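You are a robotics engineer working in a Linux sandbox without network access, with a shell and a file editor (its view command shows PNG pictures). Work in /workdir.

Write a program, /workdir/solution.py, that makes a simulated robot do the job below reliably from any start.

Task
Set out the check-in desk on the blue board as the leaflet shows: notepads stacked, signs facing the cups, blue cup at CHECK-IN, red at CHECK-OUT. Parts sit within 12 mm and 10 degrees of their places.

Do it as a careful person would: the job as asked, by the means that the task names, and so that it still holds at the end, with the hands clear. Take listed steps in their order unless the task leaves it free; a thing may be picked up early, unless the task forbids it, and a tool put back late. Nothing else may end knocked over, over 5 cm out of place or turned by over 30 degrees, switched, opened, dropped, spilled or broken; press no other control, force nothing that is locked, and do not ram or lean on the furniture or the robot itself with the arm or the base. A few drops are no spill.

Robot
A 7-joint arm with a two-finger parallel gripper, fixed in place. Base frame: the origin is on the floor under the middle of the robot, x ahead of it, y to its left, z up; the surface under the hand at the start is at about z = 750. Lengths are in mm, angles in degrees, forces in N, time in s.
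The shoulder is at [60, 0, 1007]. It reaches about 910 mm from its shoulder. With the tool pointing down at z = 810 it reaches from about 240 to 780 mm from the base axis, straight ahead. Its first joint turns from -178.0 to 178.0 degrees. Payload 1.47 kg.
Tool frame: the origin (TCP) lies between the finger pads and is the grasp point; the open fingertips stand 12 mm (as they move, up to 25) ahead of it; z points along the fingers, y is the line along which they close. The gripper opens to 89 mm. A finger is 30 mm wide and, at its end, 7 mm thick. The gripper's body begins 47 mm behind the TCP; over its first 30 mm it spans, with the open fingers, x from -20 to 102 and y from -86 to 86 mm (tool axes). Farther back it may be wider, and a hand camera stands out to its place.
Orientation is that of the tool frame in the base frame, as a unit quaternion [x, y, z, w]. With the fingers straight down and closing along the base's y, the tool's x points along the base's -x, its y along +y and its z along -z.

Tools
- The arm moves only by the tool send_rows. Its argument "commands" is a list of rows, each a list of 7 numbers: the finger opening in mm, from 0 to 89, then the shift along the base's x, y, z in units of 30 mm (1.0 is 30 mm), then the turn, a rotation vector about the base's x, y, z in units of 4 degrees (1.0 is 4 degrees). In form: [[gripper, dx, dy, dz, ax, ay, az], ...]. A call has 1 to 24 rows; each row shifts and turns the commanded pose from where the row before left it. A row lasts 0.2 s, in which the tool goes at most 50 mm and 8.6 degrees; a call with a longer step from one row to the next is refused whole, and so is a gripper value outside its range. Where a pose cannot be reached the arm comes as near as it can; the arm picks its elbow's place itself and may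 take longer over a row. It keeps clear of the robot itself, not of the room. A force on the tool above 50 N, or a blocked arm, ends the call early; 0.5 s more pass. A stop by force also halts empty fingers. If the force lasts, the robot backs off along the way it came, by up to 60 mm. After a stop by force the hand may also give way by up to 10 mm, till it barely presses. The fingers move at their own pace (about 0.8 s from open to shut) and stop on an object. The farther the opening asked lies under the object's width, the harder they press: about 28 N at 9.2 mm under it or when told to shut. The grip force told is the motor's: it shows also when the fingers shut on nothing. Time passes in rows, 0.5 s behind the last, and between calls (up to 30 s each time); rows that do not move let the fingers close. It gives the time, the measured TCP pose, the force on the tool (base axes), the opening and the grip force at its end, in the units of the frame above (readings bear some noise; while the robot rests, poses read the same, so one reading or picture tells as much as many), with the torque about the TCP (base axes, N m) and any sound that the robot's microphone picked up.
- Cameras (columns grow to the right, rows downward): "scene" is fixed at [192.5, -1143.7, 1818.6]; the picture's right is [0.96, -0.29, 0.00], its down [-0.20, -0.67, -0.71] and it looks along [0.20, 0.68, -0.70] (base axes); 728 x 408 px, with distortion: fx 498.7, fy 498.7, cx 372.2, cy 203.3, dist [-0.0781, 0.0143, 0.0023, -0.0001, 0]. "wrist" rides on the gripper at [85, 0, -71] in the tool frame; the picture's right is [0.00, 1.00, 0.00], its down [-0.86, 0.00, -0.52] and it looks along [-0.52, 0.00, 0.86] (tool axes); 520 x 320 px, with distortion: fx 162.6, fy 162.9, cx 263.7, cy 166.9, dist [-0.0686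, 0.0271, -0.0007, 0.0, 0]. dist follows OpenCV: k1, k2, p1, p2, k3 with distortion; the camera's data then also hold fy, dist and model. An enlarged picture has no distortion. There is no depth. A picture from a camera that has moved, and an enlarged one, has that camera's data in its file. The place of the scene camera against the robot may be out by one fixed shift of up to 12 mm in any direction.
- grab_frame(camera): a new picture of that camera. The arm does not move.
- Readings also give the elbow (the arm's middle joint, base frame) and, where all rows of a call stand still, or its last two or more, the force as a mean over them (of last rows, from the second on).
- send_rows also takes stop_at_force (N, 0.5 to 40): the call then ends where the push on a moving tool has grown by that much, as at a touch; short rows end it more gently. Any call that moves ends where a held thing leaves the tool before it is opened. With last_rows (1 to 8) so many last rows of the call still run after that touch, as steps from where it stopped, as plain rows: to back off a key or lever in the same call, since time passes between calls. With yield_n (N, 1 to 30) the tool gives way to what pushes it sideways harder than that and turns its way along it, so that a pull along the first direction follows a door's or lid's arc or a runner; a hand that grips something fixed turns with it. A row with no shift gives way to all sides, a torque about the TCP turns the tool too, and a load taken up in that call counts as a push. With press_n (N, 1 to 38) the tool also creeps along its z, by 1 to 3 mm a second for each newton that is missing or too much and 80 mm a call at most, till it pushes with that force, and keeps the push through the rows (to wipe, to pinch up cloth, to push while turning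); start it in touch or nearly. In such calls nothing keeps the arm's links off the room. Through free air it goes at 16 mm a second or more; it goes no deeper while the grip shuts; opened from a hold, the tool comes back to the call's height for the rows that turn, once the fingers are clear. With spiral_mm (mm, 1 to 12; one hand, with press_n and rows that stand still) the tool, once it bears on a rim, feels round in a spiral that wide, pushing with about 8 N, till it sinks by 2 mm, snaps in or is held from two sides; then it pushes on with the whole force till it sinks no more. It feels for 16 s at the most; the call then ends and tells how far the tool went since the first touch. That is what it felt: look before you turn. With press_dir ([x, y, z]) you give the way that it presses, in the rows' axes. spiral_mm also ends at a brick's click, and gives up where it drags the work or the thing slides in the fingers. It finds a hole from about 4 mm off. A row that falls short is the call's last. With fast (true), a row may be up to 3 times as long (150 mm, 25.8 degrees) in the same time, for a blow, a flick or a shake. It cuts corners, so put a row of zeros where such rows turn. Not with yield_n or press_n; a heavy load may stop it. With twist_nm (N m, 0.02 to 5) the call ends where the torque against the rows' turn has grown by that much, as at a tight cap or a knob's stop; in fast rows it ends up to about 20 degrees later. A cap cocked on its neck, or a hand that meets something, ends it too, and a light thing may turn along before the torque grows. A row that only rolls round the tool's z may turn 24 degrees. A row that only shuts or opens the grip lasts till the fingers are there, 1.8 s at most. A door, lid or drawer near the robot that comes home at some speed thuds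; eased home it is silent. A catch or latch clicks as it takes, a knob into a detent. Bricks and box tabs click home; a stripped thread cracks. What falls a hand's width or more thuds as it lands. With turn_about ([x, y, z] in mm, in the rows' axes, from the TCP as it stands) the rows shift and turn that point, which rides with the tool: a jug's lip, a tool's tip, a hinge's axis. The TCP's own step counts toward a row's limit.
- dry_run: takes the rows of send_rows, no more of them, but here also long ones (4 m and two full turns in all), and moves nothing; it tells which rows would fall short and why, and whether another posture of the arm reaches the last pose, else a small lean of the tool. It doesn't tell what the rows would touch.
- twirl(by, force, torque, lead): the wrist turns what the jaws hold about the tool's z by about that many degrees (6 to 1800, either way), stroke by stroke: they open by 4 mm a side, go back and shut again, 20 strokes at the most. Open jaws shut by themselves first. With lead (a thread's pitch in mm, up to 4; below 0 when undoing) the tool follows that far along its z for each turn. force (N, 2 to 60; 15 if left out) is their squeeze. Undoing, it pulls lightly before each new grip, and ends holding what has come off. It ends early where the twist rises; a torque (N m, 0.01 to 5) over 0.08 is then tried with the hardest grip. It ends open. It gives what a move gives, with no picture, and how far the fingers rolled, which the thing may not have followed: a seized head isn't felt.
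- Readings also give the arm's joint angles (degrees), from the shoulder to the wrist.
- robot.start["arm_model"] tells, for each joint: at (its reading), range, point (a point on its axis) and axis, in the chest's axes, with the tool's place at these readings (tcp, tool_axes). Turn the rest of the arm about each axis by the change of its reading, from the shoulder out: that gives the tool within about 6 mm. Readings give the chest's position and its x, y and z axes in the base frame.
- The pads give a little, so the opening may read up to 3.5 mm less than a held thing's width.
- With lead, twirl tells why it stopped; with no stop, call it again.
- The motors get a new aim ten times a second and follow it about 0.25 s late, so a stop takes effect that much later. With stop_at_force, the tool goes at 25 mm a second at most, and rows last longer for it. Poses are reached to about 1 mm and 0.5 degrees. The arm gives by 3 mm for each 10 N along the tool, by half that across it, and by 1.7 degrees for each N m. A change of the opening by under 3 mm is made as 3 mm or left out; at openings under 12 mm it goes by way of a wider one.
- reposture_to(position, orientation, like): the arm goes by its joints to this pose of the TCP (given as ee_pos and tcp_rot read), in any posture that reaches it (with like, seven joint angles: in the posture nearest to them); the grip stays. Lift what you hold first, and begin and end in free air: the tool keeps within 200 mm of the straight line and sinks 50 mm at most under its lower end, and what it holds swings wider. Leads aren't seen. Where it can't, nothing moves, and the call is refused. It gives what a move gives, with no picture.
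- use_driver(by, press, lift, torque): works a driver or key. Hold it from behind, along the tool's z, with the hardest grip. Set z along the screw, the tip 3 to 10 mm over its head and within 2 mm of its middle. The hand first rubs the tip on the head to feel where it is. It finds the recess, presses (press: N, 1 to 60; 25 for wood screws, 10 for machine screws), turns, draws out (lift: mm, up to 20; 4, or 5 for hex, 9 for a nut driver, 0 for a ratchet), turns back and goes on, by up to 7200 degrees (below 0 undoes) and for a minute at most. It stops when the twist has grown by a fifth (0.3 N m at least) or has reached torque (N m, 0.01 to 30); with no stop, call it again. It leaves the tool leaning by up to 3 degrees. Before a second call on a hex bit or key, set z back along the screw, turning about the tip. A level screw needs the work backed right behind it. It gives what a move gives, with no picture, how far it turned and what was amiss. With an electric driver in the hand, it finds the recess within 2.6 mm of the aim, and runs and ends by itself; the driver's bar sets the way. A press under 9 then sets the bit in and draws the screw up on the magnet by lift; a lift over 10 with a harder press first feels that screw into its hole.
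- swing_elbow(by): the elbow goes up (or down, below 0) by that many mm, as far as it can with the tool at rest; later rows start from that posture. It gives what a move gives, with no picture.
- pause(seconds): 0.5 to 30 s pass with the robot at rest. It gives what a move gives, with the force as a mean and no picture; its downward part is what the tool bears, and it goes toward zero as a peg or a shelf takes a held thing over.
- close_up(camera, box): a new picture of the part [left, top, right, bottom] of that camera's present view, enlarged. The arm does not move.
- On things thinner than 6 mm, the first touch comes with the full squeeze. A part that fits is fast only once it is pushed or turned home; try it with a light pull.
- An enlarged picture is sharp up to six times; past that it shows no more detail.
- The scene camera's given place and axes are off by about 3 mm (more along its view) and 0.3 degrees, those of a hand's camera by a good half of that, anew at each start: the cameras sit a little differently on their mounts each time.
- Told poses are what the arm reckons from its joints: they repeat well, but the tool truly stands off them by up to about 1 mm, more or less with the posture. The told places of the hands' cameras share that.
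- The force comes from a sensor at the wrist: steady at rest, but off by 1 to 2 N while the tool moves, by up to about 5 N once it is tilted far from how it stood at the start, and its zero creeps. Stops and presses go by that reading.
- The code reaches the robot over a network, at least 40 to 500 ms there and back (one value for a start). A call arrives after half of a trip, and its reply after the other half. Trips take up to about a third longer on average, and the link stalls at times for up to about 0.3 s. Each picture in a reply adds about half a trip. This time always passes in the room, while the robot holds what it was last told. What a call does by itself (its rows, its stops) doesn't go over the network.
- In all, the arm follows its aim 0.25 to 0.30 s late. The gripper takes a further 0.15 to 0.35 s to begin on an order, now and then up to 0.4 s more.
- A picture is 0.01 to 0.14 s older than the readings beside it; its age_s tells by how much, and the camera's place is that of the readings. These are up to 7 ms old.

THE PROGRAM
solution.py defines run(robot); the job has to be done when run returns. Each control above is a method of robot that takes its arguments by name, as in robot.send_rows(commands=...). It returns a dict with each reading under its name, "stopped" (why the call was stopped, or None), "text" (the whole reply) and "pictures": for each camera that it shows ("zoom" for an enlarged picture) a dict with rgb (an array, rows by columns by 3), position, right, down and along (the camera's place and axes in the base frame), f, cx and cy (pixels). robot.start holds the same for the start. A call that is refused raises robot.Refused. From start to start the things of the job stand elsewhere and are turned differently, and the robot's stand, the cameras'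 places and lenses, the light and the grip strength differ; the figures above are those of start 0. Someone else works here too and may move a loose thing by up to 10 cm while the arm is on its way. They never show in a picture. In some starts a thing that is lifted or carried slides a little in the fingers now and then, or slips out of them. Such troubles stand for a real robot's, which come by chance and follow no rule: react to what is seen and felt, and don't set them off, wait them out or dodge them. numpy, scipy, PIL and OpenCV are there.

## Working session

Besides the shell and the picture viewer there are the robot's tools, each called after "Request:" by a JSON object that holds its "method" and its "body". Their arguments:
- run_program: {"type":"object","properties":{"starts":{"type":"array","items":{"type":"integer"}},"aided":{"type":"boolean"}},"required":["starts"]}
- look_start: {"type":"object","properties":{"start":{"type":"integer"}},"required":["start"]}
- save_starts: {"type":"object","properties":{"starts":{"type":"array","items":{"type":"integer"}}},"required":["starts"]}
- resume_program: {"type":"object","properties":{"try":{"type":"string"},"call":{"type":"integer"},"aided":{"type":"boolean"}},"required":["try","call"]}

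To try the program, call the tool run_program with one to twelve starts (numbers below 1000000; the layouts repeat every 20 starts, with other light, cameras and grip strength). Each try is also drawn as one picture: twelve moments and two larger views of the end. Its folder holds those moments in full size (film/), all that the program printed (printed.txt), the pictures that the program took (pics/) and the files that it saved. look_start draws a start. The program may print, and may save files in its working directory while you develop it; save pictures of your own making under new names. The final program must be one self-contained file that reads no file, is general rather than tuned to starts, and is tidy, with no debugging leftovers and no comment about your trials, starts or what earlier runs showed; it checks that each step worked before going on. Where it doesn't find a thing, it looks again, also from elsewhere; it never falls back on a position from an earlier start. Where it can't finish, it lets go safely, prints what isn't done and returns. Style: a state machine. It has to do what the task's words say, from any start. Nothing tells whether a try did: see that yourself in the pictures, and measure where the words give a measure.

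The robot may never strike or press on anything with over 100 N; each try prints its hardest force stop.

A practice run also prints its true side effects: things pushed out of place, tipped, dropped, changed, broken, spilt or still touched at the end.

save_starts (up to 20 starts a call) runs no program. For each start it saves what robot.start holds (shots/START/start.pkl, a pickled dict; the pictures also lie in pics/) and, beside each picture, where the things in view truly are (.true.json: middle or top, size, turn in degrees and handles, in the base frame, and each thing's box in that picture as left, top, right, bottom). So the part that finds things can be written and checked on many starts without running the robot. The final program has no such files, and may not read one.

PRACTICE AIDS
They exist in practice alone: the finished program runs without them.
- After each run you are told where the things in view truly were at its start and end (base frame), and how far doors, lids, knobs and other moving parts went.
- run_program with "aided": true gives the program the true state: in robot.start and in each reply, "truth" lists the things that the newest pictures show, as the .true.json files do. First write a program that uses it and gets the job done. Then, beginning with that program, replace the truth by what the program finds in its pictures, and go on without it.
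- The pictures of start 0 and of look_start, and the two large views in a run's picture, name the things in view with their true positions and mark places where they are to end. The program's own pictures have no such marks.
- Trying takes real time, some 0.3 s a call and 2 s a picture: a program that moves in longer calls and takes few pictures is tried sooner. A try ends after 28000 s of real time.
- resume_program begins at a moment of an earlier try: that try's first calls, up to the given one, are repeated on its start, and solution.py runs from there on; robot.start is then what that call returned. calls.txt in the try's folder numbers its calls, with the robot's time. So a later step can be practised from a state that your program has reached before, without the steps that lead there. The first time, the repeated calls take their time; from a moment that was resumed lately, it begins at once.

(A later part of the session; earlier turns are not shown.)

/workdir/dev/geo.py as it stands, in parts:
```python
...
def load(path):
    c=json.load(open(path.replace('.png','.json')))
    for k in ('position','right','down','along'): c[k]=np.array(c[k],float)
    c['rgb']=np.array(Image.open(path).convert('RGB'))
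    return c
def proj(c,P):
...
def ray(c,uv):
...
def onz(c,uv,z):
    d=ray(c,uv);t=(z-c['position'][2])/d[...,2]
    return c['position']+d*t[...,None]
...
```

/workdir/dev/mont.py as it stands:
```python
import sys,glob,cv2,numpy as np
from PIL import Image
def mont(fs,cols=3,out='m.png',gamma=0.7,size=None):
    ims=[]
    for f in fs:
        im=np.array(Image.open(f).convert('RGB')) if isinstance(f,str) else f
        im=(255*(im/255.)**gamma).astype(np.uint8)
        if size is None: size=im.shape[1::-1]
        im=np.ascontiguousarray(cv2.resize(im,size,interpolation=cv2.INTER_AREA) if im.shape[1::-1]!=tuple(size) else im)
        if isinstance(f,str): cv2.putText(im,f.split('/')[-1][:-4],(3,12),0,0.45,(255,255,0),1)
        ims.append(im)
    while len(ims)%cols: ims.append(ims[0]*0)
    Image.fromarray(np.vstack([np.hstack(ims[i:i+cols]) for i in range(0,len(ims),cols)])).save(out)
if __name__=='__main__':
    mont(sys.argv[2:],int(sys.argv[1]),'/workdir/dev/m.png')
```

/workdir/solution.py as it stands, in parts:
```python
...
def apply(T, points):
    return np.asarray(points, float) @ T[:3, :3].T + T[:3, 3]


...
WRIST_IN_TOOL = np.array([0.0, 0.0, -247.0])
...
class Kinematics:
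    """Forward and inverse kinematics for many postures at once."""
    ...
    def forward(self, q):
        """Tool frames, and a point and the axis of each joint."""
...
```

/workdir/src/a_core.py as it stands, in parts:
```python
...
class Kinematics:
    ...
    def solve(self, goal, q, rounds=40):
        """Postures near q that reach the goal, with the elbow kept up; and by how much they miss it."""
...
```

View /workdir/dev/m.png

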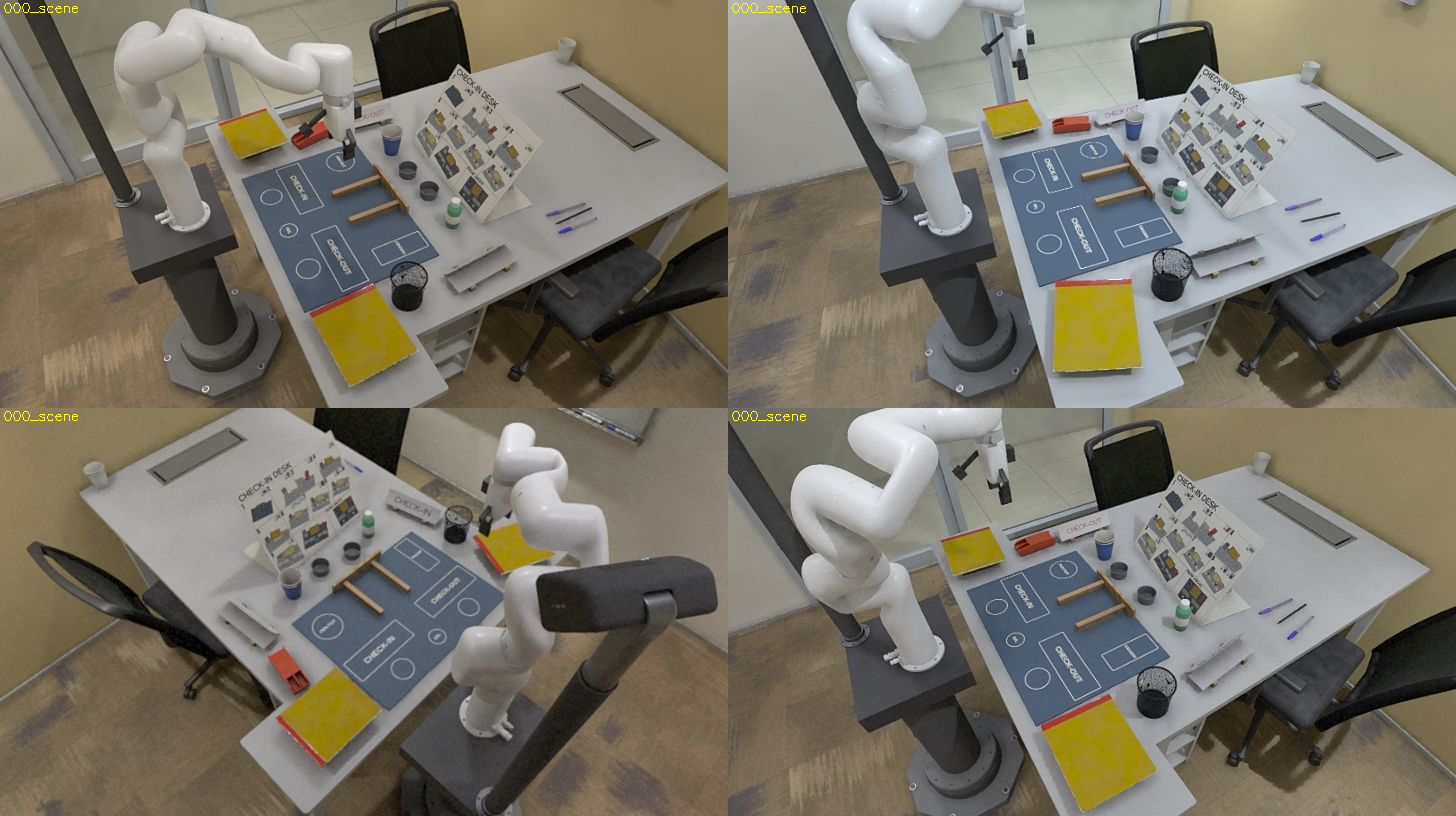

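```bash
cd /workdir/dev && python3 - <<'E'
from geo import *
import pickle
for s,pts in {12:[(127,197),(150,168),(205,163),(237,237),(135,268),(116,205)],1:[(890-728,196),(913-728,172),(976-728,170),(996-728,254),(880-728,272)],7:[(487,395),(400,745-408),(543,790-408)],16:[(855-728,637-408),(873-728,612-408),(925-728,600-408),(972-728,675-408),(857-728,715-408)]}.items():
    c=load(f'../shots/{s}/pics/000_scene.png');print(s,c['position'],onz(c,np.array(pts,float),740).round())
for s in range(20):
    st=pickle.load(open(f'../shots/{s}/start.pkl','rb'));print(s,st['chest position'],st['arm_model']['point'][1],st['ee_pos'],np.round(st['joint angles']),st['pictures']['scene']['position'])
def tri(L):
    A=0;b=0
    for s,uv in L:
        c=load(f'../shots/{s}/pics/000_scene.png');d=ray(c,np.array(uv,float));M=np.eye(3)-np.outer(d,d);A=A+M;b=b+M@c['position']
    return np.linalg.solve(A,b)
print(tri([(12,(127,197)),(1,(162,196)),(7,(487,395)),(16,(127,229))]))
E
```

```text
12 [   94.9 -1129.4  1863.9] [[-108.  192.  740.]
 [ -18.  297.  740.]
 [ 156.  235.  740.]
 [ 162. -128.  740.]
 [-129. -107.  740.]
 [-145.  172.  740.]]
1 [ 190.  -850.6 1559.3] [[-123.  204.  740.]
 [ -49.  303.  740.]
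 [ 157.  232.  740.]
 [ 157. -152.  740.]
 [-146. -102.  740.]]
7 [ -93.1  591.4 1969.4] [[ -82.  181.  740.]
 [ 169.  221.  740.]
 [-165.   60.  740.]]
16 [ 156.9 -811.1 1609.2] [[-108.  168.  740.]
 [ -44.  247.  740.]
 [ 114.  214.  740.]
 [ 156. -140.  740.]
 [-138. -108.  740.]]
0 [0.2, -0.1, 1007.1] [60.0, 0.0, 0.0] [279.5, 276.8, 1014.4] [  51.  -24.    0.  132.    0.   72. -128.] [  192.5 -1143.7  1818.6]
1 [0.1, -0.0, 1007.1] [60.0, 0.0, 0.0] [374.4, 333.4, 1000.5] [  46.   -3.    1.  115.    0.   68. -133.] [ 190.  -850.6 1559.3]
2 [0.0, 0.0, 1006.8] [60.0, 0.0, 0.0] [476.1, 67.3, 994.9] [  91.  -36.  -67.  121.  -34.   77. -143.] [ 231.7 1097.1 1721.7]
3 [-0.1, 0.1, 1007.0] [60.0, 0.0, 0.0] [424.5, -19.5, 1053.6] [  75.  -49.  -53.  122.  -37.   92. -148.] [ 164.4  758.8 1494.1]
4 [-0.1, 0.0, 1007.1] [60.0, 0.0, 0.0] [436.0, -308.5, 1039.6] [-36.   1.  -3. 103.   0.  75. 140.] [  57.2  894.4 1831.4]
5 [0.1, -0.0, 1007.0] [60.0, 0.0, 0.0] [373.5, 273.5, 1095.1] [  44.  -12.   -3.  109.   -1.   83. -138.] [ -64.  -728.2 2040.6]
6 [0.1, 0.0, 1007.1] [60.0, 0.0, 0.0] [383.7, 14.7, 1075.5] [  77.  -54.  -45.  124.  -35.   98. -139.] [ 306.8  522.1 1711.2]
7 [0.0, 0.1, 1007.0] [60.0, 0.0, 0.0] [326.8, -316.0, 1053.4] [-50. -13.   0. 116.   0.  76. 130.] [ -93.1  591.4 1969.4]
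8 [-0.2, 0.0, 1006.9] [60.0, 0.0, 0.0] [453.9, -90.9, 1038.1] [-97. -45.  61. 118.  38.  88. 134.] [ 240.3 -872.4 1594.3]
9 [0.0, 0.0, 1006.9] [60.0, 0.0, 0.0] [433.1, -312.4, 1026.8] [-37.   2.  -3. 105.   0.  73. 140.] [ 136.5  519.8 1708.4]
10 [-0.0, 0.1, 1006.9] [60.0, 0.0, 0.0] [331.0, -297.8, 997.2] [-48. -14.  -0. 126.   0.  68. 132.] [ 301.8  648.7 1642.4]
11 [0.1, -0.0, 1006.9] [60.0, 0.0, 0.0] [341.1, 158.8, 1016.8] [  61.  -34.  -25.  136.  -14.   76. -136.] [  44.9  714.9 1511.7]
12 [-0.1, 0.0, 1007.0] [60.0, 0.0, 0.0] [490.1, -180.9, 991.1] [-22.  -1.  -1. 115.   0.  67. 157.] [   94.9 -1129.4  1863.9]
13 [0.1, 0.1, 1006.9] [60.0, 0.0, 0.0] [413.3, -237.5, 1050.9] [-42. -10.   8. 114.   2.  76. 145.] [ -10.2  948.7 1712. ]
14 [-0.1, -0.1, 1007.1] [60.0, 0.0, 0.0] [440.8, 140.1, 1003.7] [  95.  -34.  -61.  123.  -30.   77. -134.] [ -15.1 -699.9 2030. ]
15 [0.2, 0.1, 1007.1] [60.0, 0.0, 0.0] [378.4, 103.3, 1037.6] [  72.  -40.  -40.  131.  -24.   83. -138.] [ 153.5 -706.4 1652.5]
16 [0.1, 0.1, 1007.2] [60.0, 0.0, 0.0] [412.3, 156.1, 1062.3] [  79.  -28.  -44.  119.  -19.   82. -138.] [ 156.9 -811.1 1609.2]
17 [0.0, -0.0, 1007.2] [60.0, 0.0, 0.0] [383.5, 118.5, 1088.4] [  73.  -35.  -37.  121.  -20.   89. -139.] [ 220.4 -819.5 1659.8]
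18 [0.1, 0.0, 1007.0] [60.0, 0.0, 0.0] [415.7, 204.2, 1032.1] [  65.  -16.  -31.  120.   -8.   74. -143.] [ 376.3  797.4 1590.3]
19 [-0.0, 0.2, 1006.8] [60.0, 0.0, 0.0] [368.1, 134.0, 1076.4] [  70.  -35.  -33.  124.  -18.   86. -137.] [-150.8  770.2 1882. ]
[-103.41235401  178.4073492   748.5167583 ]
```

```bash
cd /workdir/dev && python3 - <<'E'
from geo import *
from mont import mont
ims=[]
for s in range(20):
    c=load(f'../shots/{s}/pics/000_scene.png');im=c['rgb'].copy()
    P=np.array([[-105,178,z] for z in np.arange(740,1500,40)],float)
    ok=(P-c['position'])@c['along']>100
    for u in proj(c,P)[ok]: cv2.circle(im,tuple(np.clip(u,-5000,5000).round().astype(int).tolist()),3,(255,0,0),-1)
    cv2.polylines(im,[proj(c,[[-140,-125,740],[160,-125,740],[160,235,740],[-140,235,740]]).round().astype(np.int32)],True,(0,255,0),2)
    ims.append(im)
mont(ims,5,size=(364,204))
E
```

```text
(no output)
```

View /workdir/dev/m.png

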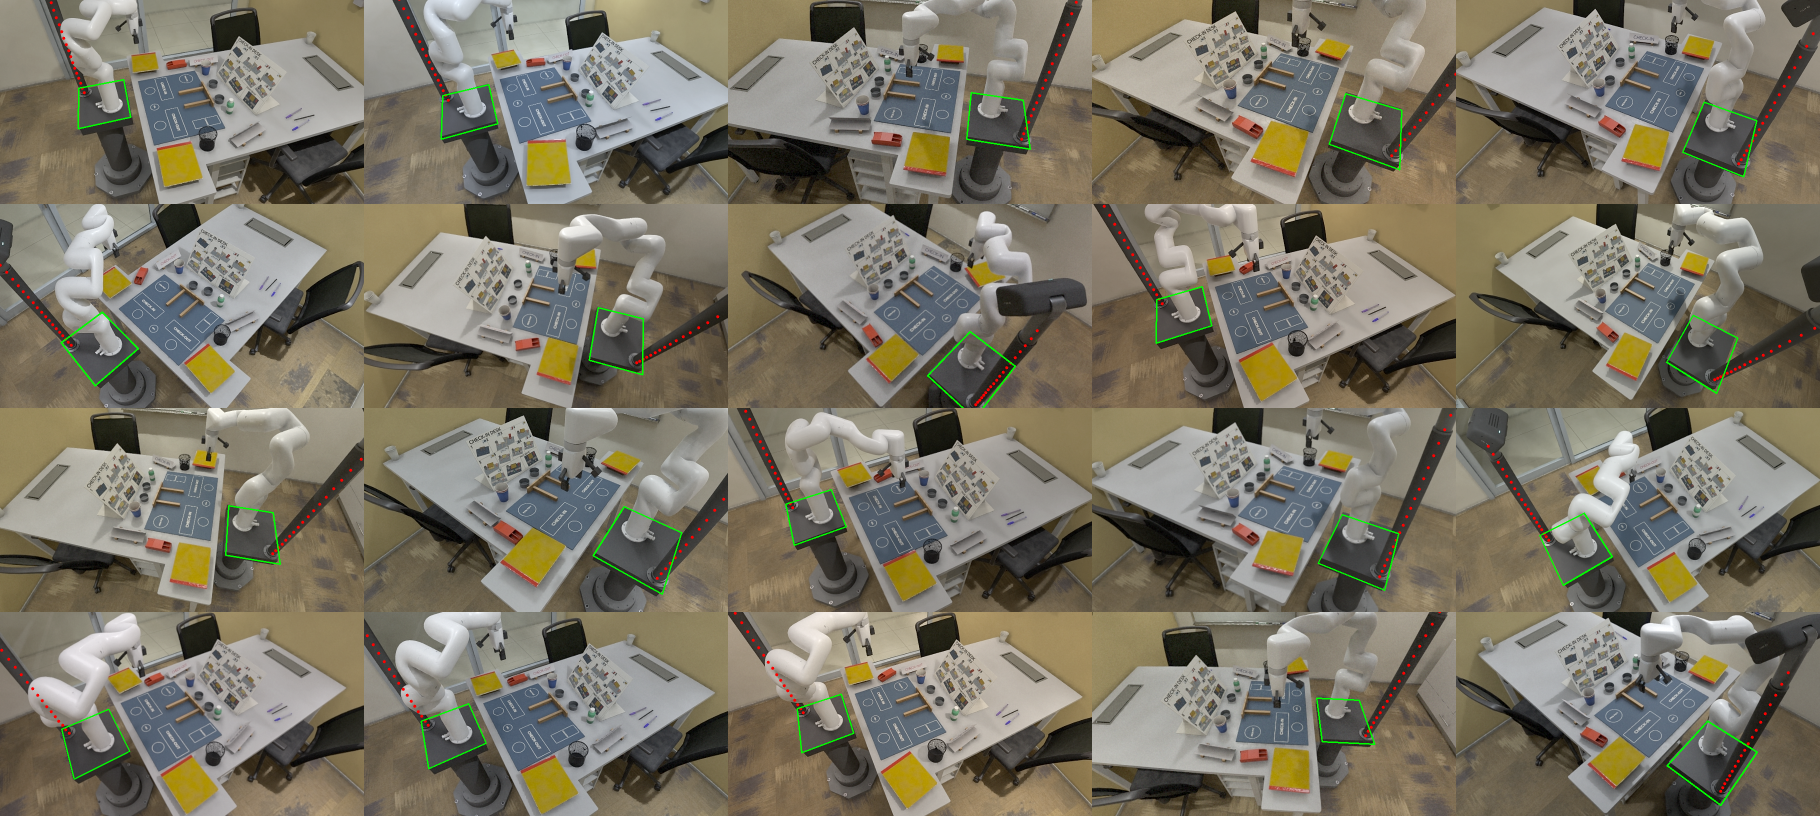

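```bash
cd /workdir; cd dev && python3 - <<'E'
import sys;sys.path.insert(0,'..')
import pickle,numpy as np
from solution import *
k=Kinematics(pickle.load(open('../shots/12/start.pkl','rb')))
Q=np.array([[96,39,18,157,101,-72,-72],[88,0,22,153,116,-72,-113],[97,45,16,158,96,-72,-65],[93,43,10,158,90,-71,-68],[96,46,14,158,94,-72,-64],[-50,-57,0,150,0,50,0],[-45,-40,3,142,5,54,49],[79,-28,-44,119,-19,82,-138],[77,-54,-45,124,-35,98,-139],[-97,-45,61,118,38,88,134],[-7,-51,-19,144,-6,58,-52]],float)
T,P,A=k.forward(Q)
np.set_printoptions(suppress=True,linewidth=200)
for q,t,p,a in zip(Q,T,P,A):
    W=apply(t,WRIST_IN_TOOL)
    print(q,'tcp',t[:3,3].round(),'j3',p[2].round(),'j4',p[3].round(),'j5',p[4].round(),'j7',p[6].round(),'W',W.round(),'d',[round(np.hypot(*(x[:2]-[-105,178]))) for x in (p[2],p[3],p[4],p[6],W)])
E
```

```text
[ 96.  39.  18. 157. 101. -72. -72.] tcp [212. 227. 818.] j3 [  41.  183. 1235.] j4 [  20.  220. 1203.] j5 [-40. 186. 859.] j7 [ 77. 217. 882.] W [-10. 212. 924.] d [146, 132, 66, 186, 100]
[  88.    0.   22.  153.  116.  -72. -113.] tcp [217. 247. 975.] j3 [  60.   -0. 1300.] j4 [  42.   49. 1300.] j5 [ -35.  260. 1030.] j7 [  85.  235. 1045.] W [  -1.  228. 1090.] d [243, 195, 108, 198, 116]
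[ 97.  45.  16. 158.  96. -72. -65.] tcp [218. 220. 795.] j3 [  35.  206. 1214.] j4 [  16.  239. 1179.] j5 [-31. 165. 838.] j7 [ 83. 208. 859.] W [ -4. 200. 901.] d [142, 136, 76, 191, 103]
[ 93.  43.  10. 158.  90. -71. -68.] tcp [258. 225. 802.] j3 [  50.  200. 1221.] j4 [  38.  237. 1186.] j5 [  6. 182. 841.] j7 [122. 218. 864.] W [ 34. 213. 904.] d [156, 155, 112, 230, 143]
[ 96.  46.  14. 158.  94. -72. -64.] tcp [231. 218. 792.] j3 [  38.  210. 1211.] j4 [  22.  243. 1174.] j5 [-19. 166. 834.] j7 [ 95. 208. 855.] W [  7. 201. 896.] d [146, 142, 87, 202, 114]
[-50. -57.   0. 150.   0.  50.   0.] tcp [ 277. -259. 1119.] j3 [ -98.  188. 1167.] j4 [ -80.  166. 1211.] j5 [ 143.  -99. 1270.] j7 [ 219. -190. 1238.] W [ 182. -145. 1316.] d [12, 28, 372, 491, 432]
[-45. -40.   3. 142.   5.  54.  49.] tcp [ 345. -241. 1075.] j3 [ -73.  133. 1231.] j4 [ -43.  107. 1265.] j5 [ 215. -131. 1269.] j7 [ 296. -204. 1212.] W [ 264. -180. 1300.] d [55, 95, 445, 554, 515]
[  79.  -28.  -44.  119.  -19.   82. -138.] tcp [ 413.  153. 1064.] j3 [  34. -135. 1266.] j4 [  76. -109. 1283.] j5 [ 355.  101. 1310.] j7 [ 413.  152. 1214.] W [ 413.  151. 1311.] d [342, 339, 467, 519, 518]
[  77.  -54.  -45.  124.  -35.   98. -139.] tcp [ 385.   14. 1075.] j3 [   7. -231. 1179.] j4 [  48. -218. 1209.] j5 [ 327.  -37. 1322.] j7 [ 385.   13. 1225.] W [ 385.   12. 1322.] d [424, 424, 483, 517, 517]
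[-97. -45.  61. 118.  38.  88. 134.] tcp [ 453.  -91. 1037.] j3 [  85.  206. 1214.] j4 [ 129.  182. 1232.] j5 [ 401.  -34. 1283.] j7 [ 453.  -90. 1186.] W [ 453.  -89. 1284.] d [192, 234, 548, 619, 619]
[ -7. -51. -19. 144.  -6.  58. -52.] tcp [ 368. -152. 1097.] j3 [-166.   28. 1191.] j4 [-137.    7. 1230.] j5 [ 187. -119. 1278.] j7 [ 296. -148. 1228.] W [ 249. -146. 1313.] d [162, 174, 417, 517, 480]
```

```bash
cd /workdir/dev && cat > logs.py <<'E'
import pickle,glob,numpy as np
def log(d): return pickle.load(open(f'/workdir/runs/{d}/log.pkl','rb'))
E
python3 - <<'E'
from logs import *
from mont import mont
L=log('010_start1')
print([e['tag'] for e in L][:30],len(L))
mont([e['pic']['rgb'] for e in L[:20] if 'scene' not in e['tag']],4,size=(480,296),gamma=0.85)
E
```

```text
['survey0:wide', 'survey0:tile', 'survey0:tile', 'survey0:tile', 'survey0:scene', 'survey1:wide', 'survey1:tile', 'survey1:tile', 'survey1:tile', 'survey1:scene', 'survey2:wide', 'survey2:tile', 'survey2:tile', 'survey2:tile', 'survey2:scene', 'survey3:wide', 'survey3:tile', 'survey3:tile', 'survey3:tile', 'survey3:scene', 'hover pen pot:wide', 'hover pen pot:zoom', 'held pen pot:wide', 'held pen pot:zoom', 'placed pen pot:wide', 'placed pen pot:zoom', 'hover eraser:wide', 'hover eraser:zoom', 'held eraser:wide', 'held eraser:zoom'] 110
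```

View /workdir/dev/m.png

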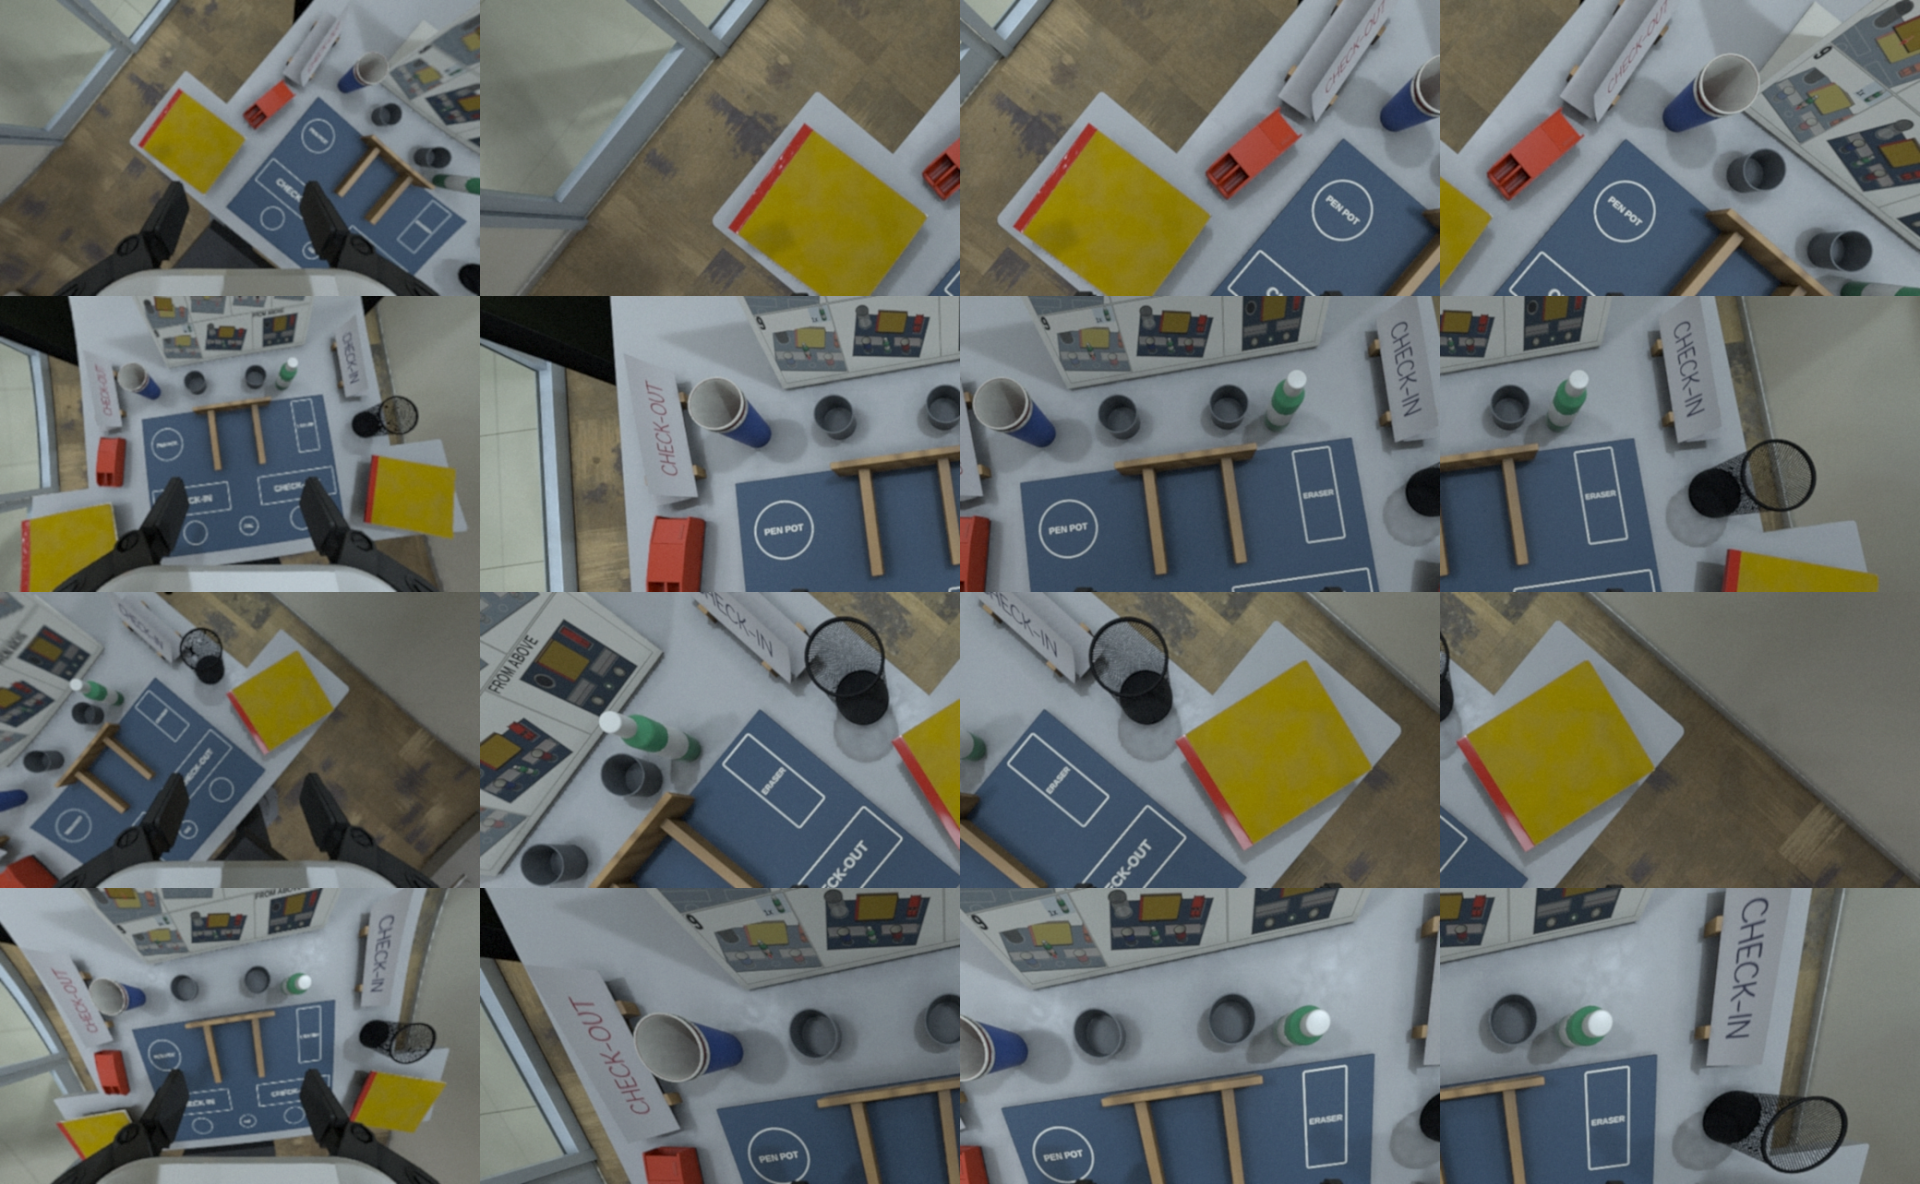

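```bash
cd /workdir/dev && python3 - <<'E'
from logs import *
from mont import mont
L=log('010_start19')
E=[e for e in L if 'wide' in e['tag'] and e['tag'][:4] in('hove','held','plac') and not any(k in e['tag'] for k in('upper','OUT holder'))]
print([e['tag'] for e in E])
mont([e['pic']['rgb'] for e in E],6,size=(325,200),gamma=0.8)
E
```

```text
['hover pen pot:wide', 'held pen pot:wide', 'placed pen pot:wide', 'hover eraser:wide', 'held eraser:wide', 'placed eraser:wide', 'hover lower notepad:wide', 'held lower notepad:wide', 'placed lower notepad:wide', 'hover CHECK-IN sign:wide', 'held CHECK-IN sign:wide', 'placed CHECK-IN sign:wide', 'hover CHECK-OUT sign:wide', 'held CHECK-OUT sign:wide', 'placed CHECK-OUT sign:wide', 'hover CHECK-IN holder:wide', 'held CHECK-IN holder:wide', 'placed CHECK-IN holder:wide', 'hover blue cup:wide', 'held blue cup:wide', 'placed blue cup:wide', 'hover red cup:wide', 'held red cup:wide', 'placed red cup:wide', 'hover hand gel:wide', 'held hand gel:wide', 'placed hand gel:wide']
```

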